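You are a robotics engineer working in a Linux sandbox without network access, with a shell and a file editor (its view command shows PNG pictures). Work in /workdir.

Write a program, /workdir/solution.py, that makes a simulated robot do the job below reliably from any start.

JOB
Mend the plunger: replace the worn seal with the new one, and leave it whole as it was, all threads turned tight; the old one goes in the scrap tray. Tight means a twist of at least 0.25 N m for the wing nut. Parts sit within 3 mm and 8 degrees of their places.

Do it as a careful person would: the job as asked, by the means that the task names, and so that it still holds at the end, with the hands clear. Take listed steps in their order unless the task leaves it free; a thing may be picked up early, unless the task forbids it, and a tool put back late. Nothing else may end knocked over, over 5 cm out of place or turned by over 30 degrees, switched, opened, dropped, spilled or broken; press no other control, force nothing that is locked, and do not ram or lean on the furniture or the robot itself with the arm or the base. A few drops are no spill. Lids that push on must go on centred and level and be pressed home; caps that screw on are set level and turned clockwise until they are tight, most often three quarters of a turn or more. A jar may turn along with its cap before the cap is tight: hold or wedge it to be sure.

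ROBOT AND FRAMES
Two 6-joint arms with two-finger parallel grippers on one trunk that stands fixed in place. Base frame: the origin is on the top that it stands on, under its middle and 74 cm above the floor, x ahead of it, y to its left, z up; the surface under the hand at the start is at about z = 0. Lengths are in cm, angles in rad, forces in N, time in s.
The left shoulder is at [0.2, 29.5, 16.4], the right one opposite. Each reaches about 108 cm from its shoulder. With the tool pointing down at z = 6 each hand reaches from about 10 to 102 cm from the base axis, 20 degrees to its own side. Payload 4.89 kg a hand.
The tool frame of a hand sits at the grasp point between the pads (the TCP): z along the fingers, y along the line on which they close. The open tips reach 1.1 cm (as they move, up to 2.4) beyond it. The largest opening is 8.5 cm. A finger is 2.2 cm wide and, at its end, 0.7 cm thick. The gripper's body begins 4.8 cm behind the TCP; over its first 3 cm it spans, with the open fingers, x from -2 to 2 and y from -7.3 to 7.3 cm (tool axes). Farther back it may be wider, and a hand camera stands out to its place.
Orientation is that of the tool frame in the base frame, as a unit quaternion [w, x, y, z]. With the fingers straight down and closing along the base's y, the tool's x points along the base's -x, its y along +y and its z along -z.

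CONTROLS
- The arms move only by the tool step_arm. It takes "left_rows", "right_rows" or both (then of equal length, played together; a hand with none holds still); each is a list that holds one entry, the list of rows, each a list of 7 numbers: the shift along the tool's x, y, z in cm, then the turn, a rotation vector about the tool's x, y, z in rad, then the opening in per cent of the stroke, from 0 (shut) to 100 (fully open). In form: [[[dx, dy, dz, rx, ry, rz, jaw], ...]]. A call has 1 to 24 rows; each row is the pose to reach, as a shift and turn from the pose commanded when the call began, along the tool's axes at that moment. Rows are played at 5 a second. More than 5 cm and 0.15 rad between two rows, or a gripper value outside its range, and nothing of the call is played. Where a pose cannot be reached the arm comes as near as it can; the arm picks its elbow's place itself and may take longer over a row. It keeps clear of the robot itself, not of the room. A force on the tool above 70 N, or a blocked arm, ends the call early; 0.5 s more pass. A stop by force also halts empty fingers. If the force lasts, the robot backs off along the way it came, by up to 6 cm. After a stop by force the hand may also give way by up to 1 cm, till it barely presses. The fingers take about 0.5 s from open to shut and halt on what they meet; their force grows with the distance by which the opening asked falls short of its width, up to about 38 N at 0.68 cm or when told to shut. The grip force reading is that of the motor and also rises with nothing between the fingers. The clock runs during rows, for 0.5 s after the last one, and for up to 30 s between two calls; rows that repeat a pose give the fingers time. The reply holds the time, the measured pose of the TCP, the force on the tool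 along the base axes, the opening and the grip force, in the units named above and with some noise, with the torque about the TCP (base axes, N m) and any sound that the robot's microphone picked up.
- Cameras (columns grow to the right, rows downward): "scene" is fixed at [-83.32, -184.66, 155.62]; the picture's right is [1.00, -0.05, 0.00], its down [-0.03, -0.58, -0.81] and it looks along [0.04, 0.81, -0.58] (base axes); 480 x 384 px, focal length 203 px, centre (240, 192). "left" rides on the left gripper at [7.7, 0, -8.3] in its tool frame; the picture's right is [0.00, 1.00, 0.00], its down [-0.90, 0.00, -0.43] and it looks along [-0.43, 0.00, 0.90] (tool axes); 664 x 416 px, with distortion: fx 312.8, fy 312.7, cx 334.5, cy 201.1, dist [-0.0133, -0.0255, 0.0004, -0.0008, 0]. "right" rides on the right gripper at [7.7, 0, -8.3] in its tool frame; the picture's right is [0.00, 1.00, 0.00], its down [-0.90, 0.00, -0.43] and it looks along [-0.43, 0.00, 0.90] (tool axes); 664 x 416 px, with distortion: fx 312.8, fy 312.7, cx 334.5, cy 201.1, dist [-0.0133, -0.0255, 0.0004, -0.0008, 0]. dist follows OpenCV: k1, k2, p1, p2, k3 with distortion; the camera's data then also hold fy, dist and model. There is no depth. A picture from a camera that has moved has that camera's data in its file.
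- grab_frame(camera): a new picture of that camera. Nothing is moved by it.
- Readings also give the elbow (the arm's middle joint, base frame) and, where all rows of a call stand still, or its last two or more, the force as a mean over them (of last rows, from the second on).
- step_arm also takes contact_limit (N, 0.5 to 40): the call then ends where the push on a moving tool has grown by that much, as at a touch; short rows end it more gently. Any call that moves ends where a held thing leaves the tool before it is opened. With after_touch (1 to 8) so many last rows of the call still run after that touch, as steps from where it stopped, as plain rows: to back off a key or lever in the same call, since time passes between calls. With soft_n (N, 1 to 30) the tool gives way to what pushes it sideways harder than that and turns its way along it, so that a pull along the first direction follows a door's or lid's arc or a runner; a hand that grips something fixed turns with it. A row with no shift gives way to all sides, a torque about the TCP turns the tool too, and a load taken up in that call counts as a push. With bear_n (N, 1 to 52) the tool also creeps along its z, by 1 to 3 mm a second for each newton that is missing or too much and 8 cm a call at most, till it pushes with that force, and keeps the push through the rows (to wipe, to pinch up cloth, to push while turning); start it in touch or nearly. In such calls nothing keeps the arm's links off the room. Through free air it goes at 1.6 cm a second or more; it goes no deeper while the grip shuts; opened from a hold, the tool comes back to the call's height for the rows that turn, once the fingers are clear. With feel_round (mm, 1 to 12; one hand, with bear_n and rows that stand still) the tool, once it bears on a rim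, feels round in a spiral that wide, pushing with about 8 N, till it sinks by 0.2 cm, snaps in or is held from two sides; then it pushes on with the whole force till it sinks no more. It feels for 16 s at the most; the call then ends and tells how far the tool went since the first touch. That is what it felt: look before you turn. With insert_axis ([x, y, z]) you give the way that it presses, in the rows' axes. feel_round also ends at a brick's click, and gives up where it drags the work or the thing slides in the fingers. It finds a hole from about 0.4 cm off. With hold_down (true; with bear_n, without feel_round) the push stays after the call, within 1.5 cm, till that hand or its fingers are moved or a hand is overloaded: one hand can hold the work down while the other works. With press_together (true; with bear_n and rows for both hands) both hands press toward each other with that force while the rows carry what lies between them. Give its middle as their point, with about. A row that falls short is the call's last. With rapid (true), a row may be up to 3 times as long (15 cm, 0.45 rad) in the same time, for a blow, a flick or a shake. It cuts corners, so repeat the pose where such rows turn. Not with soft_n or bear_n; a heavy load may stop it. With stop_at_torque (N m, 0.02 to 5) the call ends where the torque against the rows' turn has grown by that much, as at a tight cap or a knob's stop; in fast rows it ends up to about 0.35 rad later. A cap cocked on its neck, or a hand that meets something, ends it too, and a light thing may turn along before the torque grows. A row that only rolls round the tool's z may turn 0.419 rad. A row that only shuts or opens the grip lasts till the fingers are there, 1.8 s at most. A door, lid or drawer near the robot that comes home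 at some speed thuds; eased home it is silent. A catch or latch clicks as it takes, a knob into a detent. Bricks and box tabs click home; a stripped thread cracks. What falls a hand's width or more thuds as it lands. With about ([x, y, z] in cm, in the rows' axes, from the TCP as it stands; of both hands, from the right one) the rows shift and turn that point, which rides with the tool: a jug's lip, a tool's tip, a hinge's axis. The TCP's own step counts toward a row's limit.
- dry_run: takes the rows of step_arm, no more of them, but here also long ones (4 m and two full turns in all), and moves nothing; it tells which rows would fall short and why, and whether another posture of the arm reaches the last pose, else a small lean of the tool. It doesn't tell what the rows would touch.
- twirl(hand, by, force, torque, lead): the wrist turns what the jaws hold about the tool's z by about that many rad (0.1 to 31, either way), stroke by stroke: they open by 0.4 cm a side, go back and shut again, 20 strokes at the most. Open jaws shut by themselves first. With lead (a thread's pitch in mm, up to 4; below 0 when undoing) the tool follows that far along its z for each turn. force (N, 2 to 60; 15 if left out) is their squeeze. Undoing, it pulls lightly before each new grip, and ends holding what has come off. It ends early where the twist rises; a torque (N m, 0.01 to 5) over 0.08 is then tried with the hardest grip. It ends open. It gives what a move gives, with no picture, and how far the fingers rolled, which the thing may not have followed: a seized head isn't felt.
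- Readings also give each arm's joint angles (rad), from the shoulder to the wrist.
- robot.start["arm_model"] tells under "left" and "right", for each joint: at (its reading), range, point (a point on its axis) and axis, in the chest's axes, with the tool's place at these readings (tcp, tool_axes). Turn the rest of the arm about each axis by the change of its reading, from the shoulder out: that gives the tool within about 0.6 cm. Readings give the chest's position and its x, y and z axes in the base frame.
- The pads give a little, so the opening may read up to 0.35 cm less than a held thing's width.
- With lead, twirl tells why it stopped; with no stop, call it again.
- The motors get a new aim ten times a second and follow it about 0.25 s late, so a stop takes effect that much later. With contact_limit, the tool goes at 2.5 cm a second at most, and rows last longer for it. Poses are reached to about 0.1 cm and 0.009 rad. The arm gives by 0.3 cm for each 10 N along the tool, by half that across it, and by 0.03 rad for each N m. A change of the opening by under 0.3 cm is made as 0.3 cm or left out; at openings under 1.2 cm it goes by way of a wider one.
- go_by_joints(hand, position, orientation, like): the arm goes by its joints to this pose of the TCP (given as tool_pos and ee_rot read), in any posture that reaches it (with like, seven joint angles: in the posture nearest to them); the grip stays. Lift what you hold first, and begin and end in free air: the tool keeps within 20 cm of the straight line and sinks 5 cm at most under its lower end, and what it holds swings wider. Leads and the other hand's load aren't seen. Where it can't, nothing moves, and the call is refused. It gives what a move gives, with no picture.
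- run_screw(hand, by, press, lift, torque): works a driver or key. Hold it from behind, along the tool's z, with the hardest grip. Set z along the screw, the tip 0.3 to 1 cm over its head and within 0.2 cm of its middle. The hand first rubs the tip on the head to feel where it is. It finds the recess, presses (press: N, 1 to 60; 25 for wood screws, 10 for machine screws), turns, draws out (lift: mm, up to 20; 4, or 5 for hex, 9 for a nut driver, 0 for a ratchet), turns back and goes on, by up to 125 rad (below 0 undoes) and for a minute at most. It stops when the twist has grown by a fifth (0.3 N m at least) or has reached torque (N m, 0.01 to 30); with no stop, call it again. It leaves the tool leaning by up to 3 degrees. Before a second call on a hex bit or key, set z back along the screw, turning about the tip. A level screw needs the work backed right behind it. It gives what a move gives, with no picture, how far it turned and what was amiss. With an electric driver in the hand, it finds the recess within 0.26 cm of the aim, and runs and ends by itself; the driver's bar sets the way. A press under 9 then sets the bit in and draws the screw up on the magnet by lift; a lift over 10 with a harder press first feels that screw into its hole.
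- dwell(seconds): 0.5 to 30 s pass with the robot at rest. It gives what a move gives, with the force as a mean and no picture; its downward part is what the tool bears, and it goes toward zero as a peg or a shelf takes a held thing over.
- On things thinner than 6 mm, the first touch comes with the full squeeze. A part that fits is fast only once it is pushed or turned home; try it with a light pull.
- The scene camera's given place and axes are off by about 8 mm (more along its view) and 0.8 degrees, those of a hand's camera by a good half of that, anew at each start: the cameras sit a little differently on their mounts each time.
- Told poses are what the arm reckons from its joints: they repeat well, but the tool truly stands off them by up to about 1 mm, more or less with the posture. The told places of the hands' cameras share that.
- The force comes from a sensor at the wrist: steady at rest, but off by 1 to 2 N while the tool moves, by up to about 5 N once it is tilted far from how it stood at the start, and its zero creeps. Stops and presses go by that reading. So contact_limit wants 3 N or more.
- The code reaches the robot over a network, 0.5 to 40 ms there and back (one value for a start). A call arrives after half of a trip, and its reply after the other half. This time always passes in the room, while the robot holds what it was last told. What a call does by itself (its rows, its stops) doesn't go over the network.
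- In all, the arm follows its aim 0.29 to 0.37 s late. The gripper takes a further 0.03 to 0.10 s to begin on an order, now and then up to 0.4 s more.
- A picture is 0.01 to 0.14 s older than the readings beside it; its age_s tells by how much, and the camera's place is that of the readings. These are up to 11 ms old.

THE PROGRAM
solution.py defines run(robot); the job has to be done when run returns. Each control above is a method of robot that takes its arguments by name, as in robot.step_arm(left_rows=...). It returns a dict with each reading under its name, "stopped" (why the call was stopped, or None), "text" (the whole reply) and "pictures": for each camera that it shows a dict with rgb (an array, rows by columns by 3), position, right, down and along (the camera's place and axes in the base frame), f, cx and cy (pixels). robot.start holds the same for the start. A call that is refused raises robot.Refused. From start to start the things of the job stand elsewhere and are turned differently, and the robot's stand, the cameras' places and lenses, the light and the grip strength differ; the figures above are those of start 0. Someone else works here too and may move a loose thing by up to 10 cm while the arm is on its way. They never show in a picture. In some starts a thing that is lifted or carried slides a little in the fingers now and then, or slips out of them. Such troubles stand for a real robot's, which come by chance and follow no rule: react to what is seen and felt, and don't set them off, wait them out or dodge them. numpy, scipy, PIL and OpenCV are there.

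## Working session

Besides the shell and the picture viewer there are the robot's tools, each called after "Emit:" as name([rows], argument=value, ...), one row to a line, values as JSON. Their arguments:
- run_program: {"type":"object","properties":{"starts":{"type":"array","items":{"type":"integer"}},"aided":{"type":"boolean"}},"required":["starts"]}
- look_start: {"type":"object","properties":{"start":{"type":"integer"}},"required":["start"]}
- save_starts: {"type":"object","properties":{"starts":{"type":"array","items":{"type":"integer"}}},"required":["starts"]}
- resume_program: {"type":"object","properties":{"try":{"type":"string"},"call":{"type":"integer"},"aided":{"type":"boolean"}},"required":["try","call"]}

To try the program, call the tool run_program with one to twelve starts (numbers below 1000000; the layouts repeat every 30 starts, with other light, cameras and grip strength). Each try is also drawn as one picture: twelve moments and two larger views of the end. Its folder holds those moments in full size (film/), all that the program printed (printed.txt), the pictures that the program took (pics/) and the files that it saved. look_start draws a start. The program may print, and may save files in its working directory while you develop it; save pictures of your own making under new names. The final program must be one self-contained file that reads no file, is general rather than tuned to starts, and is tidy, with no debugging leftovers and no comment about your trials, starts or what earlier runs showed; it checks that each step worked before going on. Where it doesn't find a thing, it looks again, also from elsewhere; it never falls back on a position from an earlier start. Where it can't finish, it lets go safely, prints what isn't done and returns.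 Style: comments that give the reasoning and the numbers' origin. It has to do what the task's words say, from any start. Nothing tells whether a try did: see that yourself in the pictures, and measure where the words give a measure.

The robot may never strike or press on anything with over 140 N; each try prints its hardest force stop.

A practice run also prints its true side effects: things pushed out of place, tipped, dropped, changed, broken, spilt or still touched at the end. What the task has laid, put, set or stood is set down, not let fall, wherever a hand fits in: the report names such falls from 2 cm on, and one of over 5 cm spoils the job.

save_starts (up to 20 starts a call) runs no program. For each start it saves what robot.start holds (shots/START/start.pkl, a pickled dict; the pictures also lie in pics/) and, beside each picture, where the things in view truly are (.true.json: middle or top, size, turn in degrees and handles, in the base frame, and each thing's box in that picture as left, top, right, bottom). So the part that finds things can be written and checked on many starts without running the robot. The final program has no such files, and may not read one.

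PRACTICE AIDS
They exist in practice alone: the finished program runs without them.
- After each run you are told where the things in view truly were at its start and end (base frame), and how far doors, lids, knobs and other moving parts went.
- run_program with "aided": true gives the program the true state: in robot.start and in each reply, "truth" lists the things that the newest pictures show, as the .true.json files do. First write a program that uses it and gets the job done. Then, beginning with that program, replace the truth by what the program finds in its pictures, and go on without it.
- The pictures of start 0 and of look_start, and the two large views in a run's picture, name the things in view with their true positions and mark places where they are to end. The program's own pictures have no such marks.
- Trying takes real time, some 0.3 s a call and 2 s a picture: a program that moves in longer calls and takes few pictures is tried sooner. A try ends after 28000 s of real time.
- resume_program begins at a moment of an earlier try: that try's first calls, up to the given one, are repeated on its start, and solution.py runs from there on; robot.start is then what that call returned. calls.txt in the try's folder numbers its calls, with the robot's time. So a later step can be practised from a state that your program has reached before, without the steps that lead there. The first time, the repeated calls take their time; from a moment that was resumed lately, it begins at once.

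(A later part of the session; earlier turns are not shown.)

View /workdir/m.png

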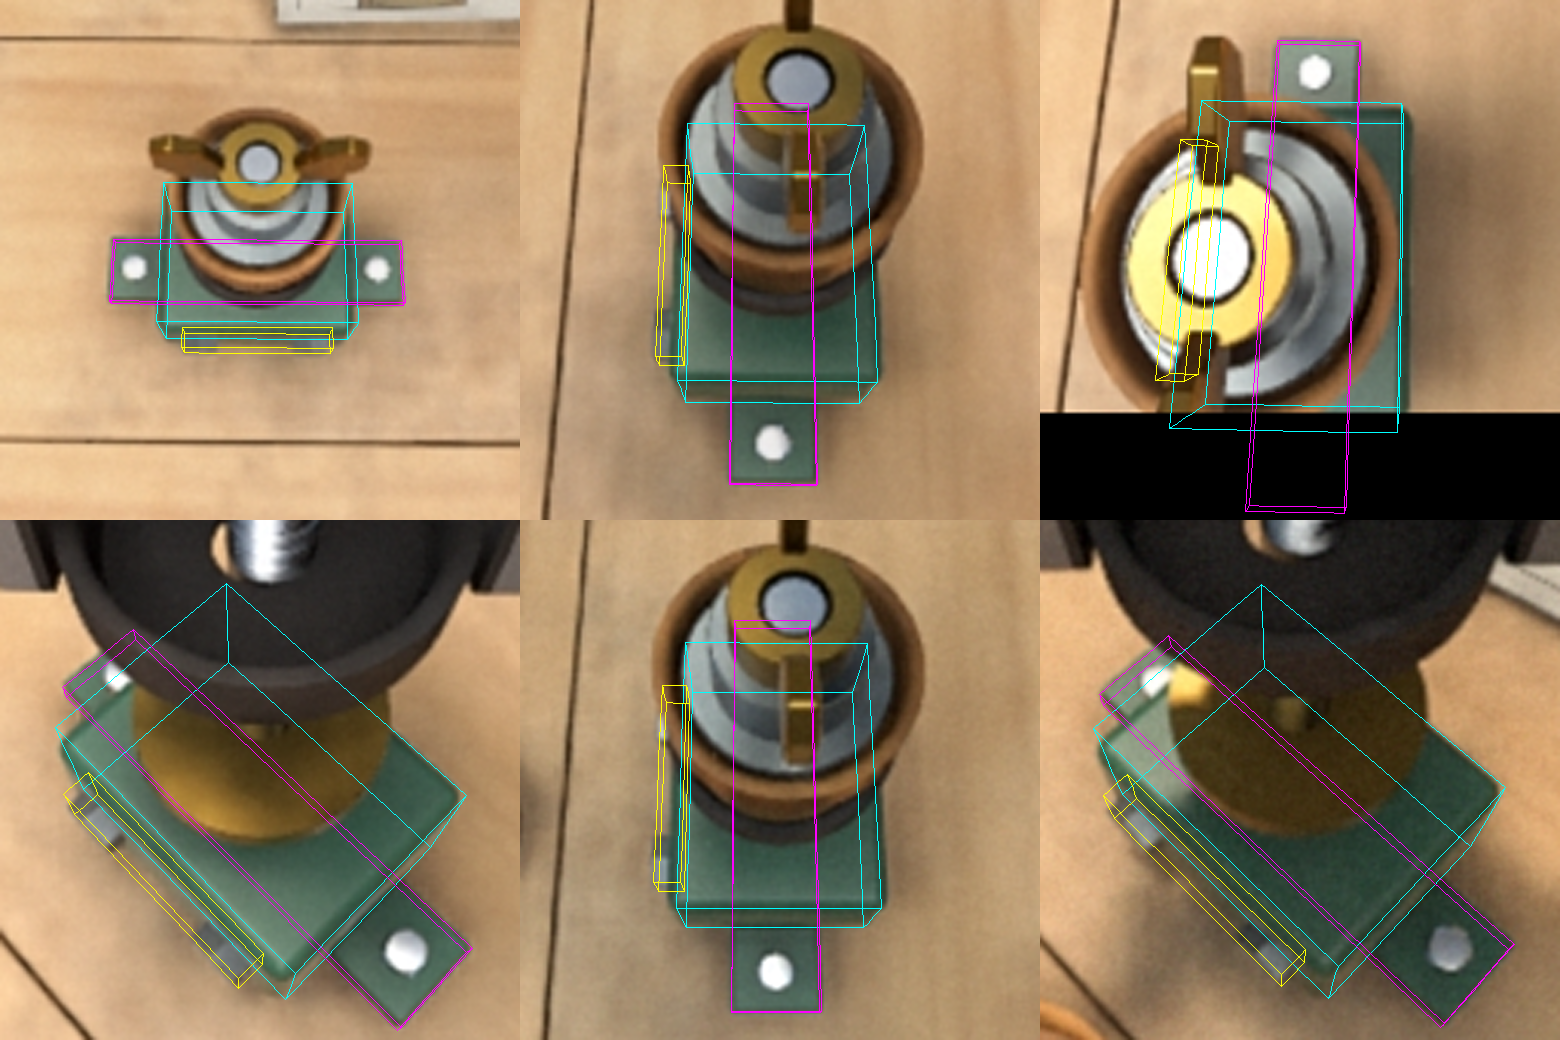

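```bash
cd /workdir; wc -l src/*.py dev/*.py dev/*.sh; cat src/a_geom.py
```

```text
   221 src/a_geom.py
   284 src/b_eyes.py
   150 src/c_arm.py
   565 src/d_job.py
  1220 src/final.py
    27 dev/c1.py
    20 dev/e1.py
    17 dev/e10.py
    10 dev/e11.py
    20 dev/e12.py
    19 dev/e2.py
     8 dev/e3.py
    16 dev/e4.py
    28 dev/e5.py
    30 dev/e6.py
    42 dev/e7.py
    11 dev/e8.py
    26 dev/e9.py
    17 dev/h.py
    75 dev/lib0.py
    12 dev/mont.py
    18 dev/t1.py
     7 dev/t10.py
     6 dev/t11.py
    19 dev/t12.py
    22 dev/t2.py
    10 dev/t3.py
    27 dev/t4.py
    13 dev/t5.py
     6 dev/t6.py
    12 dev/t7.py
     6 dev/t8.py
    18 dev/t9.py
    19 dev/unrec.py
    74 dev/v0.py
    92 dev/wrap.py
     1 dev/build.sh
     1 dev/last.sh
     3 dev/sum.sh
  3172 total
"""Replace the worn seal of a pump plunger.

The plunger stands upright in a clamp. From the flange up, its rod carries the worn seal, a spacer,
a sound seal, a follower and a wing nut. The right arm undoes the nut, lays the parts out on the
bench, sets the worn seal in the scrap tray, rebuilds the stack on the new seal and tightens the nut.
The left arm only keeps out of the way. Lengths are in cm, angles in rad, forces in N.
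"""
import itertools
from typing import NamedTuple

import cv2
import numpy as np
from scipy.optimize import least_squares
from scipy.spatial.transform import Rotation

X, Y, Z = np.eye(3)


class Trouble(Exception):
    """A step did not work out; the message says which."""


def turn(vector):
    return Rotation.from_rotvec(vector).as_matrix()


def wrap(angle, period=2 * np.pi):
    return (angle + period / 2) % period - period / 2


def grid(*axes):
    return np.stack(np.meshgrid(*axes, indexing="ij"), -1).reshape(-1, len(axes))


def span(reach, step):
    n = int(round(reach / step))
    return np.arange(-n, n + 1) * step


def flat_distance(a, b):
    return np.linalg.norm(np.asarray(a)[..., :2] - np.asarray(b)[..., :2], axis=-1)


# ---------------------------------------------------------------- the things

class Shape:
    """A turned part, upright on the origin.

    rings: its body, as tubes (inner radius, outer radius, foot, top);
    edges: the circles (radius, height) that show in a picture;
    wing: the outline (radius, height) of one of two wings along x.
    """

    def __init__(self, rings, edges, wing=None):
        self.rings, self.edges, self.wing = rings, edges, wing
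        self.radius = max([ring[1] for ring in rings] + [r for r, _ in wing or []])
        self.height = max([ring[3] for ring in rings] + [z for _, z in wing or []])

    @staticmethod
    def stacked(layers):
        return Shape([(a, b, foot + z, top + z) for s, z in layers for a, b, foot, top in s.rings],
                     [(r, h + z) for s, z in layers for r, h in s.edges])

    def outline(self, eye, pitch=0.25):
        """Points and tangents of the edges that an eye at this place (in the part's frame) sees."""
        points, tangents = [], []

        def line(a, b):
            n = max(1, int(round(np.linalg.norm(b - a) / pitch)))
            points.append(a + np.outer((np.arange(n) + 0.5) / n, b - a))
            tangents.append(np.tile((b - a) / np.linalg.norm(b - a), (n, 1)))

        for r, z in self.edges:
            a = np.linspace(0, 2 * np.pi, max(24, int(2 * np.pi * r / pitch)), endpoint=False)
            points.append(np.c_[r * np.cos(a), r * np.sin(a), np.full_like(a, z)])
            tangents.append(np.c_[-np.sin(a), np.cos(a), np.zeros_like(a)])
        away, bearing = np.hypot(eye[0], eye[1]), np.arctan2(eye[1], eye[0])
        for _, r, foot, top in self.rings:
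            for side in (-1, 1) if away > r else ():
                flank = turn(Z * (bearing + side * np.arccos(r / away))) @ X * r
                line(flank + foot * Z, flank + top * Z)
        if self.wing:
            for side, face in itertools.product((-1, 1), (-WING / 2, WING / 2)):
                corners = np.array([(side * r, face, z) for r, z in self.wing])
                for a, b in zip(corners, corners[1:]):
                    line(a, b)
        points, tangents = np.vstack(points), np.vstack(tangents)

        sight = eye - points
        sight /= np.linalg.norm(sight, axis=1, keepdims=True)
        ray = points[:, None] + sight[:, None] * np.arange(0.08, 1.5 * self.height + 4, 0.1)[:, None]
        r, z = np.hypot(ray[..., 0], ray[..., 1]), ray[..., 2]
        hidden = np.zeros(r.shape, bool)
        for inner, outer, foot, top in self.rings:
            hidden |= (r > inner + 0.01) & (r < outer - 0.01) & (z > foot - 0.001) & (z < top + 0.001)
        if self.wing:
            within = np.abs(ray[..., 1]) < WING / 2 - 0.01
            for (r0, z0), (r1, z1) in zip(self.wing, self.wing[1:] + self.wing[:1]):
                within &= (r1 - r0) * (z - z0) > (z1 - z0) * (np.abs(ray[..., 0]) - r0)
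            hidden |= within
        seen = ~hidden.any(1)
        return points[seen], tangents[seen]


# The sizes are those of this make of plunger, as the jaws and close pictures measure them.
WING = 0.5          # a wing's thickness
PITCH = 0.175       # of the rod's thread
ROD_TOP = 13.85
SEAL = Shape([(0.7, 2.3, 0, 0.4), (2.3, 2.6, 0, 1.6)],
             [(2.6, 1.6), (2.3, 1.6), (2.6, 0), (2.3, 0.4), (0.7, 0.4), (0.7, 0)])
SPACER = Shape([(0.7, 2.04, 0, 2.8)], [(2.04, 2.8), (2.04, 0), (0.75, 2.8), (0.75, 0)])
FOLLOWER = Shape([(0.65, 2.05, 0, 0.8), (0.65, 1.5, 0.8, 2.6)],
                 [(2.05, 0), (2.05, 0.8), (1.5, 0.8), (1.5, 2.6), (0.65, 2.6), (0.65, 0)])
NUT = Shape([(0.6, 1.135, 0, 1.2)], [(1.135, 0), (1.135, 1.2), (0.6, 1.2), (0.6, 0)],
            [(1.13, 0.35), (2.3, 1.15), (2.8, 1.9), (2.8, 2.45), (2.45, 2.8), (1.9, 2.8), (1.3, 2.2), (0.95, 1.2)])
ROD = Shape([(0, 0.6, 6.6, ROD_TOP), (0, 2.35, 6.1, 6.6)], [(0.5, ROD_TOP), (0.6, 6.6), (2.35, 6.6), (2.35, 6.1)])
TRAY = np.array([14.0, 11.0, 2.4])
TRAY_FLOOR, TRAY_WALL = 0.4, 0.7
LEAFLET_WIDTH, LEAFLET_DEPTH, LEAFLET_HEIGHT = 42.0, 19.3, 26.5
LEAFLET_SLOPE = 13.4 / 26.5     # its face leans back by so much for each cm of height


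class Part:
    """width: across the jaws; tips: the finger tips' height over its foot; seat: its foot's height on the rod."""

    def __init__(self, name, shape, width, tips, seat):
        self.name, self.shape, self.width, self.tips, self.seat = name, shape, width, tips, seat
        self.place = None       # its foot's middle while it lies on the bench
        self.axes = np.eye(3)

    @property
    def heading(self):
        return np.arctan2(self.axes[1, 0], self.axes[0, 0])


# ---------------------------------------------------------------- the hand and the room round it

STROKE = 8.5
LEFT_BASE, RIGHT_BASE = np.array([6.0, 42.0, 0.0]), np.array([6.0, -42.0, 0.0])


def attitude(yaw, lean=0.0):
    """The tool's axes, fingers down. yaw: where the camera looks to; lean: the tips swing that way."""
    return turn(Z * yaw) @ turn(-Y * lean) @ np.diag([-1.0, 1.0, -1.0])


def tip(gap):
    """How far the tips reach beyond the TCP: they ride on 5.75 cm links, from 1.1 open to 2.4 shut."""
    return np.sqrt(5.75 ** 2 - (gap / 2 - 0.55) ** 2) - 3.3


def finger_boxes(gap):
    """The fingers in the tool frame, as (low corner, high corner)."""
    y, z = gap / 2, tip(gap)
    one = [((-1.1, y, z - 2.0), (1.1, y + 0.9, z)), ((-1.1, y, z - 3.8), (1.1, y + 1.6, z - 2.0)),
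           ((-2.0, y - 0.5, -4.8), (2.0, y + 3.2, z - 3.8))]
    other = [((a[0], -b[1], a[2]), (b[0], -a[1], b[2])) for a, b in one]
    return np.array(one + other)


def hand_points(gap):
    """Points on the skin of the fingers, the linkage, the body, the camera and the wrist (tool frame)."""
    boxes = [*finger_boxes(gap), ((-2, -7.2, -9.5), (2, 7.2, -4.8)), ((-5.5, -3.9, -20), (3.9, 3.9, -7)),
             ((3.9, -2, -11.5), (10, 2, -7.3)), ((-5, -5, -30), (5, 5, -20))]
    points = []
    for low, high in np.array(boxes, float):
        step = 1.2 if low[2] > -15 else 2.5
        block = grid(*[np.linspace(a, b, int(np.ceil((b - a) / step)) + 1) for a, b in zip(low, high)])
        points.append(block[(np.isclose(block, low) | np.isclose(block, high)).any(1)])
    return np.vstack(points)


class Block:
    """A convex obstacle, as the planes round it."""

    def __init__(self, normals, offsets, origin, heading=0.0):
        self.normals = np.array(normals, float) @ turn(Z * heading).T
        self.offsets = np.array(offsets, float) + self.normals[:, :2] @ np.array(origin[:2], float)

    @staticmethod
    def box(origin, half_x, half_y, foot, top, heading=0.0):
        return Block([X, -X, Y, -Y, Z, -Z], [half_x, half_x, half_y, half_y, top, -foot], origin, heading)

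    @staticmethod
    def post(origin, radius, top):
        a = np.arange(12) * np.pi / 6
        return Block([*np.c_[np.cos(a), np.sin(a), 0 * a], Z], [radius] * 12 + [top], origin)

    def distance(self, points):
        """Never more than the true distance; below zero inside."""
        return (points @ self.normals.T - self.offsets).max(-1)

    def distance_across(self, points):
        """From its sides alone, whatever its height."""
        return (points @ self.normals.T - self.offsets)[..., np.abs(self.normals[:, 2]) < 0.9].max(-1)


# The robot's own mast (pole, foot and cross bar) and the bases of its arms.
ROBOT_BLOCKS = [Block.post((0, 0), 2.5, 200), Block.post((0, 0), 5.6, 9), Block.box((0, 0), 7.9, 2.5, 9, 12.2),
                Block.post(LEFT_BASE, 8, 23), Block.post(RIGHT_BASE, 8, 23)]


def leaflet_block(foot, heading):
    """foot: the middle of its front edge; heading: the way from there to its back."""
    face = np.array([-1, 0, LEAFLET_SLOPE]) / np.hypot(1, LEAFLET_SLOPE)
    return Block([face, X, Y, -Y, Z], [0, LEAFLET_DEPTH, LEAFLET_WIDTH / 2, LEAFLET_WIDTH / 2, LEAFLET_HEIGHT],
                 foot, heading)


def tray_blocks(middle, heading):
    walls = []
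    for quarter in range(4):
        out, along = TRAY[quarter % 2] / 2, TRAY[1 - quarter % 2] / 2
        way = heading + quarter * np.pi / 2
        walls.append(Block.box(middle + turn(Z * way) @ X * (out - TRAY_WALL / 2), TRAY_WALL / 2, along, -5, TRAY[2], way))
    return walls


def clearance(points, blocks):
    return np.min([block.distance(points).min(-1) for block in blocks], 0)
```

```bash
cd /workdir; cat src/b_eyes.py
```

```text
# ---------------------------------------------------------------- seeing

LIGHT, WARM, RED = range(3)


class View:
    """A hand camera's picture with its pose.

    mount corrects the told pose (a shift and a turn in the camera's axes). Colours are kept as
    logarithms, so that shade and exposure cancel: LIGHT, WARM (red over blue) and RED (red over green,
    beyond what is warm). Wood is warm, a sound seal warmer, paper and steel are not; only the tray is RED.
    """

    def __init__(self, picture, mount):
        self.focal = np.array([picture["f"], picture.get("fy", picture["f"])], float)
        self.middle = np.array([picture["cx"], picture["cy"]], float)
        self.dist = np.array(picture.get("dist", np.zeros(5)), float)
        u, _, vt = np.linalg.svd(np.column_stack([picture["right"], picture["down"], picture["along"]]))
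        self.told_axes, self.told_eye = u @ vt, np.array(picture["position"], float)
        self.remount(mount)
        log = np.log(cv2.GaussianBlur(picture["rgb"].astype(np.float32), (0, 0), 0.8) + 20)
        red, green, blue = np.moveaxis(log, 2, 0)
        self.colours = np.dstack([log.mean(2), red - blue, red + blue - 2 * green])
        weighted = self.colours * np.float32([1, 1.5, 1.5])
        gx, gy = (cv2.Scharr(weighted, cv2.CV_32F, *order) / 32 for order in ((1, 0), (0, 1)))
        self.tensor = np.dstack([(gx * gx).sum(2), (gx * gy).sum(2), (gy * gy).sum(2)])
        self.hand = None        # TCP, tool axes and opening, for what the fingers hide

    def remount(self, mount):
        self.eye = self.told_eye + self.told_axes @ mount[:3]
        self.axes = self.told_axes @ turn(mount[3:])

    def project(self, points):
        q = (points - self.eye) @ self.axes
        x, y = np.moveaxis(q[..., :2] / np.maximum(q[..., 2:], 1e-3), -1, 0)
        r2 = np.minimum(x * x + y * y, 2.2)         # the lens model holds to the picture's corners only
        k1, k2, p1, p2, k3 = self.dist
        k = 1 + r2 * (k1 + r2 * (k2 + r2 * k3))
        bent = np.stack([x * k + 2 * p1 * x * y + p2 * (r2 + 2 * x * x),
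                         y * k + 2 * p2 * x * y + p1 * (r2 + 2 * y * y)], -1)
        return self.middle + self.focal * bent

    def sample(self, image, points):
        pixels = np.clip(self.project(points).reshape(-1, 2), -9, 9999).astype(np.float32)
        padded = np.pad(pixels, ((0, -len(pixels) % 1024), (0, 0))).reshape(-1, 1024, 2)
        values = cv2.remap(image, padded, None, cv2.INTER_LINEAR).reshape(-1, 3)
        return values[:len(pixels)].reshape(*points.shape[:-1], 3)

    def sees(self, points):
        """Which of the points are in the picture and not behind the hand."""
        pixels = self.project(points)
        seen = ((pixels > 2) & (pixels < np.array(self.colours.shape[1::-1]) - 3)).all(-1)
        tcp, axes, gap = self.hand
        start, way = (self.eye - tcp) @ axes, (points - self.eye) @ axes + 1e-9
        for low, high in [*finger_boxes(gap), np.array([(-2, -7.3, -9), (2, 7.3, -4.8)])]:
            a, b = (low - 0.1 - start) / way, (high + 0.1 - start) / way
            enter, leave = np.minimum(a, b).max(-1), np.maximum(a, b).min(-1)
            seen &= (enter > leave) | (enter > 1) | (leave < 0)
        return seen

    def edges(self, points, normals):
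        """The squared colour gradient across the given edges, and in all."""
        xx, xy, yy = np.moveaxis(self.sample(self.tensor, points), -1, 0)
        nx, ny = normals.T
        return np.maximum(xx * nx * nx + 2 * xy * nx * ny + yy * ny * ny, 0), xx + yy


class Fit:
    """A shape laid on a picture, with its foot's middle at place."""

    def __init__(self, view, shape, place, axes):
        self.view, self.shape, self.place, self.axes = view, shape, np.array(place, float), axes
        points, tangents = shape.outline((view.eye - self.place) @ axes)
        points, tangents = points @ axes.T, tangents @ axes.T
        seen = view.sees(points + self.place)
        self.share = seen.mean()
        keep = seen if self.share > 0.1 else slice(None)
        self.points, tangents = points[keep], tangents[keep]
        along = view.project(self.place + self.points + 0.01 * tangents) - view.project(self.place + self.points)
        self.normals = along[:, ::-1] * (-1, 1) / (np.linalg.norm(along, axis=1, keepdims=True) + 1e-9)

    def strength(self, points):
        """Peaks sharply where the edges lie; the logarithm keeps one glint from outweighing the rest."""
        return np.log1p(np.sqrt(self.view.edges(points, self.normals)[0]) / 0.1).mean(-1)

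    def agreement(self, points):
        """1 where every edge runs as the shape's does, 0 on a random ground; 0.03 is the grain's gradient."""
        across, whole = self.view.edges(points, self.normals)
        return ((2 * across - whole) / (whole + 0.03 ** 2)).mean(-1)

    @property
    def match(self):
        return float(self.agreement(self.place + self.points)) if self.share > 0.1 else 0.0

    def polished(self, shifts, spins=(), first=0.05):
        """Climbs to the best pose nearby; shifts and spins are the ways that it may move."""
        fit = self
        for step in first / 2 ** np.arange(4):
            pivot = fit.points.mean(0)
            moves = grid(*[(0, -1, 1)] * len(shifts)) @ np.array(shifts) * step
            turns = [turn(s @ np.array(spins) * step / 2) for s in grid(*[(0, -1, 1)] * len(spins))] if spins else [np.eye(3)]
            place, axes, points = fit.place + pivot, np.eye(3), fit.points - pivot
            for _ in range(8):
                scores = np.array([fit.strength((place + moves)[:, None] + points @ (t @ axes).T) for t in turns])
                i, j = np.unravel_index(scores.argmax(), scores.shape)
                if i == j == 0:
                    break
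                place, axes = place + moves[j], turns[i] @ axes
            fit = Fit(fit.view, fit.shape, place - axes @ pivot, axes @ fit.axes)
        return fit


def best_fit(view, shape, poses, offsets):
    """The best of the poses (place, axes), each tried with all the offsets."""
    best = None
    for place, axes in poses:
        fit = Fit(view, shape, place, axes)
        points = (fit.place + offsets)[:, None] + fit.points
        scores = fit.strength(points) + fit.agreement(points)
        if best is None or scores.max() > best[0]:
            best = scores.max(), fit.place + offsets[scores.argmax()], axes
    return Fit(view, shape, *best[1:])


def fit_plunger(view, shape, near, reach):
    """Finds the plunger round near. The distance is left free: the told camera may be 2 cm off along its view."""
    sight = near + 11 * Z - view.eye
    sight /= -sight[2]
    poses = [(near + sight * depth, np.eye(3)) for depth in span(min(2.1, 2 * reach), 0.7)]
    return best_fit(view, shape, poses, grid(span(reach, 0.12), span(reach, 0.12), [0])).polished([X, Y, 5 * sight])


def solve_mount(sightings):
    """The camera's mount and the rod's foot from sightings (view, the point of the rod at 11 cm, as told).

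    From 20 cm a sighting is good to 0.04 cm across the line of sight and to 0.3 cm along it, where blur
    makes it worse with the square of the distance. The mount's spread is the camera's own: about
    0.5 cm and 0.5 degrees, more along the view.
    """
    def misfit(x):
        terms = [x[:6] / (0.5, 0.5, 1.2, 0.009, 0.009, 0.009)]
        for view, seen in sightings:
            view.remount(x[:6])
            error = (np.array([x[6], x[7], 11]) - view.eye) @ view.axes - seen
            far, along = np.linalg.norm(seen) / 20, seen / np.linalg.norm(seen)
            terms += [np.cross(error, along) / (0.04 * far), [error @ along / (0.3 * far ** 2)]]
        return np.concatenate(terms)

    view, seen = sightings[-1]
    x = least_squares(misfit, [0] * 6 + list(view.eye + view.axes @ seen)[:2], loss="soft_l1").x
    return x[:6], np.array([x[6], x[7], 0]), np.abs(misfit(x)[6:]).max()


class BenchMap:
    """What a view shows of the bench in front of the robot, seen from straight above at one height."""
    CELL = 0.25

    def __init__(self, view, height):
        xs, ys = np.arange(-5, 70, self.CELL), np.arange(-60, 60, self.CELL)
        self.points = grid(xs, ys, [height]).reshape(len(xs), len(ys), 3)
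        self.seen = view.sees(self.points)
        self.colours = view.sample(view.colours, self.points)

    def blur(self, image, sigma):
        return cv2.GaussianBlur(image.astype(np.float32), (0, 0), sigma / self.CELL)

    def contrast(self):
        """The colours less those of the wood round about: the median over 15 cm, which no part fills."""
        filled = np.where(self.seen[..., None], self.colours, np.median(self.colours[self.seen], 0))
        low, high = filled.min((0, 1)), filled.max((0, 1)) + 1e-6
        levels = ((filled - low) / (high - low) * 255).astype(np.uint8)
        return filled - (cv2.medianBlur(levels, 61) / 255 * (high - low) + low)

    def peaks(self, score, floor, count):
        top = (score == cv2.dilate(score, np.ones((13, 13)))) & (score > floor) & self.seen
        return self.points[top][np.argsort(-score[top])][:count] * (1, 1, 0)


def find_plunger(view, shape, blocks):
    """The clamp and the steel parts are cold on the warm wood; the stack's edges tell it from other cold things."""
    bench = BenchMap(view, 4.0)
    spots = bench.peaks(bench.blur(-bench.contrast()[..., WARM], 2.0), 0.04, 40)
    offsets = grid(span(3.3, 0.15), span(3.3, 0.15), [0])
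    fits = [best_fit(view, shape, [(spot, np.eye(3))], offsets) for spot in spots
            if not shadowed(view, spot + 4 * Z, blocks)]
    return max(fits, key=lambda fit: fit.match, default=None)


def find_leaflet(views):
    """Lays the foot and the lower sides of the leaflet where pale paper meets warm wood: foot, heading, contrast."""
    half, inward, rim = LEAFLET_WIDTH / 2, [], []
    up = np.array([LEAFLET_SLOPE, 0, 1])
    for y in np.linspace(1 - half, half - 1, 21):
        rim.append(y * Y), inward.append(up)
    for side, z in itertools.product((-1, 1), np.linspace(1, 8, 6)):
        rim.append(side * half * Y + z * up), inward.append(-side * Y)
    rim, inward = np.array(rim), np.array(inward)

    def contrast(feet, heading, width):
        total = 0
        for view in views:
            inner, outer = (view.sample(view.colours, feet[:, None] + (rim + k * width * inward) @ turn(Z * heading).T)
                            for k in (1, -1))
            step = np.clip(outer[..., WARM] - inner[..., WARM], -0.25, 0.25)
            total = total + np.where((inner[..., LIGHT] > 4.4) & (outer[..., LIGHT] > 3), step, 0).mean(1)
        return total / len(views)

    foot, heading = np.array([42.0, -10.0, 0.0]), 0.0
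    for reach, step, swing, width in ((36, 1.0, 0.8, 1.0), (1.5, 0.25, 0.06, 0.4)):
        feet = foot + grid(span(reach * 0.7, step), span(reach, step), [0])
        headings = heading + span(swing, step / 20)
        scores = np.array([contrast(feet, h, width) for h in headings])
        i, j = np.unravel_index(scores.argmax(), scores.shape)
        foot, heading = feet[j], headings[i]
    return foot, heading, scores.max()


def find_tray(view):
    """Lays the tray's rim round the largest red patch: middle, heading and the share of the rim that shows."""
    bench = BenchMap(view, TRAY[2])
    red = bench.seen & (bench.colours[..., RED] - np.median(bench.colours[bench.seen][:, RED]) > 0.25)
    count, labels, stats, _ = cv2.connectedComponentsWithStats(red.astype(np.uint8))
    areas = stats[1:, cv2.CC_STAT_AREA] * bench.CELL ** 2
    if count < 2 or areas.max() < 0.25 * TRAY[0] * TRAY[1]:
        return None
    middle = bench.points[labels == 1 + areas.argmax()].mean(0)
    rim, outward = [], []
    for quarter in range(4):
        axes = turn(Z * quarter * np.pi / 2)
        for along in span(TRAY[1 - quarter % 2] / 2 - 1.5, 1.0):
            rim.append(axes @ (TRAY[quarter % 2] / 2, along, 0)), outward.append(axes @ X)
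    rim, outward = np.array(rim), np.array(outward)

    def steps(middles, heading, width):
        """The outside is taken at the bench's height too, for the near wall is red as well."""
        axes = turn(Z * heading)
        inner = middles[:, None] + (rim - width * outward) @ axes.T
        outer = middles[:, None] + (rim + width * outward) @ axes.T
        foot = outer - TRAY[2] * Z - 0.3 * outward @ axes.T
        wood = np.minimum(*(view.sample(view.colours, p)[..., RED] for p in (outer, foot)))
        return np.clip((view.sample(view.colours, inner)[..., RED] - wood) / 0.3, 0, 1)

    heading = 0.0
    for reach, step, swing, width in ((4, 0.5, np.pi / 2, 0.6), (0.6, 0.1, 0.1, 0.25)):
        middles = middle + grid(span(reach, step), span(reach, step), [0])
        headings = heading + span(swing, step / 6)
        scores = np.array([steps(middles, h, width).mean(1) for h in headings])
        i, j = np.nonzero(scores >= scores.max() - 0.005)       # the top is flat: take its middle
        middle = middles[j].mean(0)
        heading = headings[i[0]] + wrap(headings[i] - headings[i[0]], np.pi).mean()
    return middle * (1, 1, 0), heading, scores.max()


def loose_spots(view, blocks):
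    """Places where something of a part's size stands out from the wood and no known obstacle is in the way."""
    bench = BenchMap(view, 1.2)
    contrast = bench.contrast()
    odd = np.linalg.norm(contrast * (0.4, 1, 1), axis=2).astype(np.float32)
    odd = cv2.morphologyEx(np.minimum(odd, 0.3), cv2.MORPH_OPEN, np.ones((3, 3)))   # wipes out the planks' seams
    spots = bench.peaks(bench.blur(odd, 1.3), 0.05, 200) + 1.2 * Z
    return [spot * (1, 1, 0) for spot in spots if not shadowed(view, spot, blocks)][:12]


def shadowed(view, point, blocks):
    line = point + np.outer(np.linspace(0, 0.9, 60), view.eye - point)
    return clearance(line, blocks) < 0


def fit_standing(view, shape, near, reach):
    """Finds a part that stands upright at the height of near."""
    headings = np.arange(0, np.pi, np.pi / 16) if shape.wing else [0.0]
    fit = best_fit(view, shape, [(near, turn(Z * h)) for h in headings], grid(span(reach, 0.12), span(reach, 0.12), [0]))
    return fit.polished([X, Y], [Z] if shape.wing else ())


def fit_held(view, shape, place, axes):
    """Finds a held part. The pads leave it three ways to move: along them, and round the line between them."""
    x, y, z = view.hand[1].T
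    grip = view.hand[0] + z * (tip(view.hand[2]) - 0.6)
    poses = [(grip + turn(y * a) @ (place - grip), turn(y * a) @ axes) for a in span(0.56, 0.08)]
    offsets = grid(span(1.2, 0.12), span(0.96, 0.12) + 0.48) @ np.array([x, z])
    return best_fit(view, shape, poses, offsets).polished([x, y, z], [y, axes[:, 2]] if shape.wing else [y])
```

```bash
cd /workdir; cat src/c_arm.py
```

```text
# ---------------------------------------------------------------- moving

class Pose(NamedTuple):
    """The TCP and the tool's attitude. The yaw counts whole turns, as the wrist's stops do."""
    p: np.ndarray
    yaw: float
    lean: float = 0.0

    @property
    def axes(self):
        return attitude(self.yaw, self.lean)

    def raised(self, by):
        return self._replace(p=self.p + by * Z)

    def at_height(self, z):
        return self.raised(z - self.p[2])

    def toward(self, other, share):
        return Pose(*(a + (b - a) * share for a, b in zip(self, other)))

    def steps_to(self, other, shift, angle):
        swing = np.hypot(other.yaw - self.yaw, other.lean - self.lean)
        return max(1, int(np.ceil(max(np.linalg.norm(other.p - self.p) / shift, swing / angle))))


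def camera_at(eye, yaw, lean):
    return Pose(np.array(eye) - attitude(yaw, lean) @ (7.7, 0, -8.3), yaw, lean)


def wrist_middle(place):
    """The right hand's yaw over a place with its last joint at zero; the wrist stands 13.3 cm off the arm's plane."""
    x, y = place[:2] - RIGHT_BASE[:2]
    return np.arctan2(y, x) - np.arcsin(min(1.0, 13.3 / np.hypot(x, y)))


WRIST_RANGE = 2.8       # the last joint stops at 3.05


class Arm:
    """Rows count from the pose last commanded, so that is kept: as read in free air, as reckoned under load."""

    def __init__(self, robot, side):
        self.robot, self.side, self.reading = robot, side, robot.start
        self.opening = min(self.gap, STROKE)
        self.pose = Pose(self.position, 0.0)
        self.resync()

    def read(self, name):
        return np.array(self.reading[f"{self.side}_{name}"], float)

    @property
    def position(self):
        return self.read("tool_pos")

    @property
    def axes(self):
        return Rotation.from_quat(np.roll(self.read("ee_rot"), -1)).as_matrix()

    @property
    def gap(self):
        return float(self.read("finger_gap"))

    @property
    def force(self):
        return self.read("mean force" if f"{self.side}_mean force" in self.reading else "contact_force")

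    @property
    def twist(self):
        return self.read("wrist_torque")[2]

    @property
    def jaw(self):
        return float(100 * np.clip(self.opening / STROKE, 0, 1))

    def resync(self):
        self.aim_axes = axes = self.axes
        yaw = self.pose.yaw + wrap(np.arctan2(-axes[0, 1], axes[1, 1]) - self.pose.yaw)
        self.pose = Pose(self.position, yaw, np.arcsin(-axes[2, 0]))

    def rows(self, poses):
        """Past half a turn a rotation vector flips to the short way round; the rows must not."""
        rows, last = [], np.zeros(3)
        for pose in poses:
            vector = Rotation.from_matrix(self.aim_axes.T @ pose.axes).as_rotvec()
            long_way = vector * (1 - 2 * np.pi / max(np.linalg.norm(vector), 1e-6))
            last = min(vector, long_way, key=lambda v: np.linalg.norm(v - last))
            rows.append([*map(float, (pose.p - self.pose.p) @ self.aim_axes), *map(float, last), self.jaw])
        return {f"{self.side}_rows": [rows]}

    def play(self, poses, **options):
        self.reading = self.robot.step_arm(**self.rows(poses), **options)
        self.pose, self.aim_axes = poses[-1], poses[-1].axes
        return bool(self.reading["stopped"])

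    def can_reach(self, poses):
        legs, last = [], self.pose
        for pose in poses:
            n = last.steps_to(pose, 25, 1.2)
            legs += [last.toward(pose, (i + 1) / n) for i in range(n)]
            last = pose
        try:
            return "fall short" not in self.robot.dry_run(**self.rows(legs))["text"]
        except self.robot.Refused:
            return False

    def move(self, goal, speed=4.0):
        """Through free air, easing in and out (the fastest row is 1.5 times the mean); speed is in cm a row."""
        start = self.pose
        count = start.steps_to(goal, speed / 1.5, 0.13 / 1.5)
        legs = -(-count // 22)
        n = -(-count // legs)
        ease = [t * t * (3 - 2 * t) for t in np.arange(1, n + 1) / n] + [1, 1]
        for leg in range(legs):
            here, there = self.pose, start.toward(goal, (leg + 1) / legs)
            stopped = self.play([here.toward(there, t) for t in ease])
            self.resync()
            if stopped or self.pose.steps_to(there, 1.0, 0.06) > 1:
                raise Trouble(f"the {self.side} arm did not get to {np.round(there.p, 1)}")

    def feel(self, goal, step, limit=5.0):
        """Goes on until something resists; True if so. A stop comes 1.25 rows late, at 33 N for each cm."""
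        while True:
            here = self.pose
            n = here.steps_to(goal, step, 0.1)
            poses = [here.toward(goal, (i + 1) / n) for i in range(min(n, 22))]
            stopped = self.play(poses + poses[-1:], contact_limit=limit)
            self.resync()
            if stopped or self.pose.steps_to(poses[-1], 0.6, 0.06) > 1:
                return True
            if n <= 22:
                return False

    def grip(self, opening):
        self.opening = opening
        self.reading = self.robot.step_arm(**{f"{self.side}_rows": [[[0.0] * 6 + [self.jaw]] * 2]})

    def nudge(self, shift=(0, 0, 0), angle=0.0, rate=0.3, **options):
        """A shift, or a roll about the upright tool, from the commanded pose alone, for use under load."""
        n = max(1, int(np.ceil(abs(angle) / rate)))
        step = np.r_[np.array(shift) @ self.aim_axes, 0, 0, -angle] / n
        rows = [[*map(float, step * min(i + 1, n)), self.jaw] for i in range(n + 3)]
        self.reading = self.robot.step_arm(**{f"{self.side}_rows": [rows]}, **options)
        self.pose = Pose(self.pose.p + shift, self.pose.yaw + angle, self.pose.lean)
        self.aim_axes = self.aim_axes @ turn(-Z * angle)
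        if self.reading["stopped"]:
            self.resync()
        return bool(self.reading["stopped"])
```

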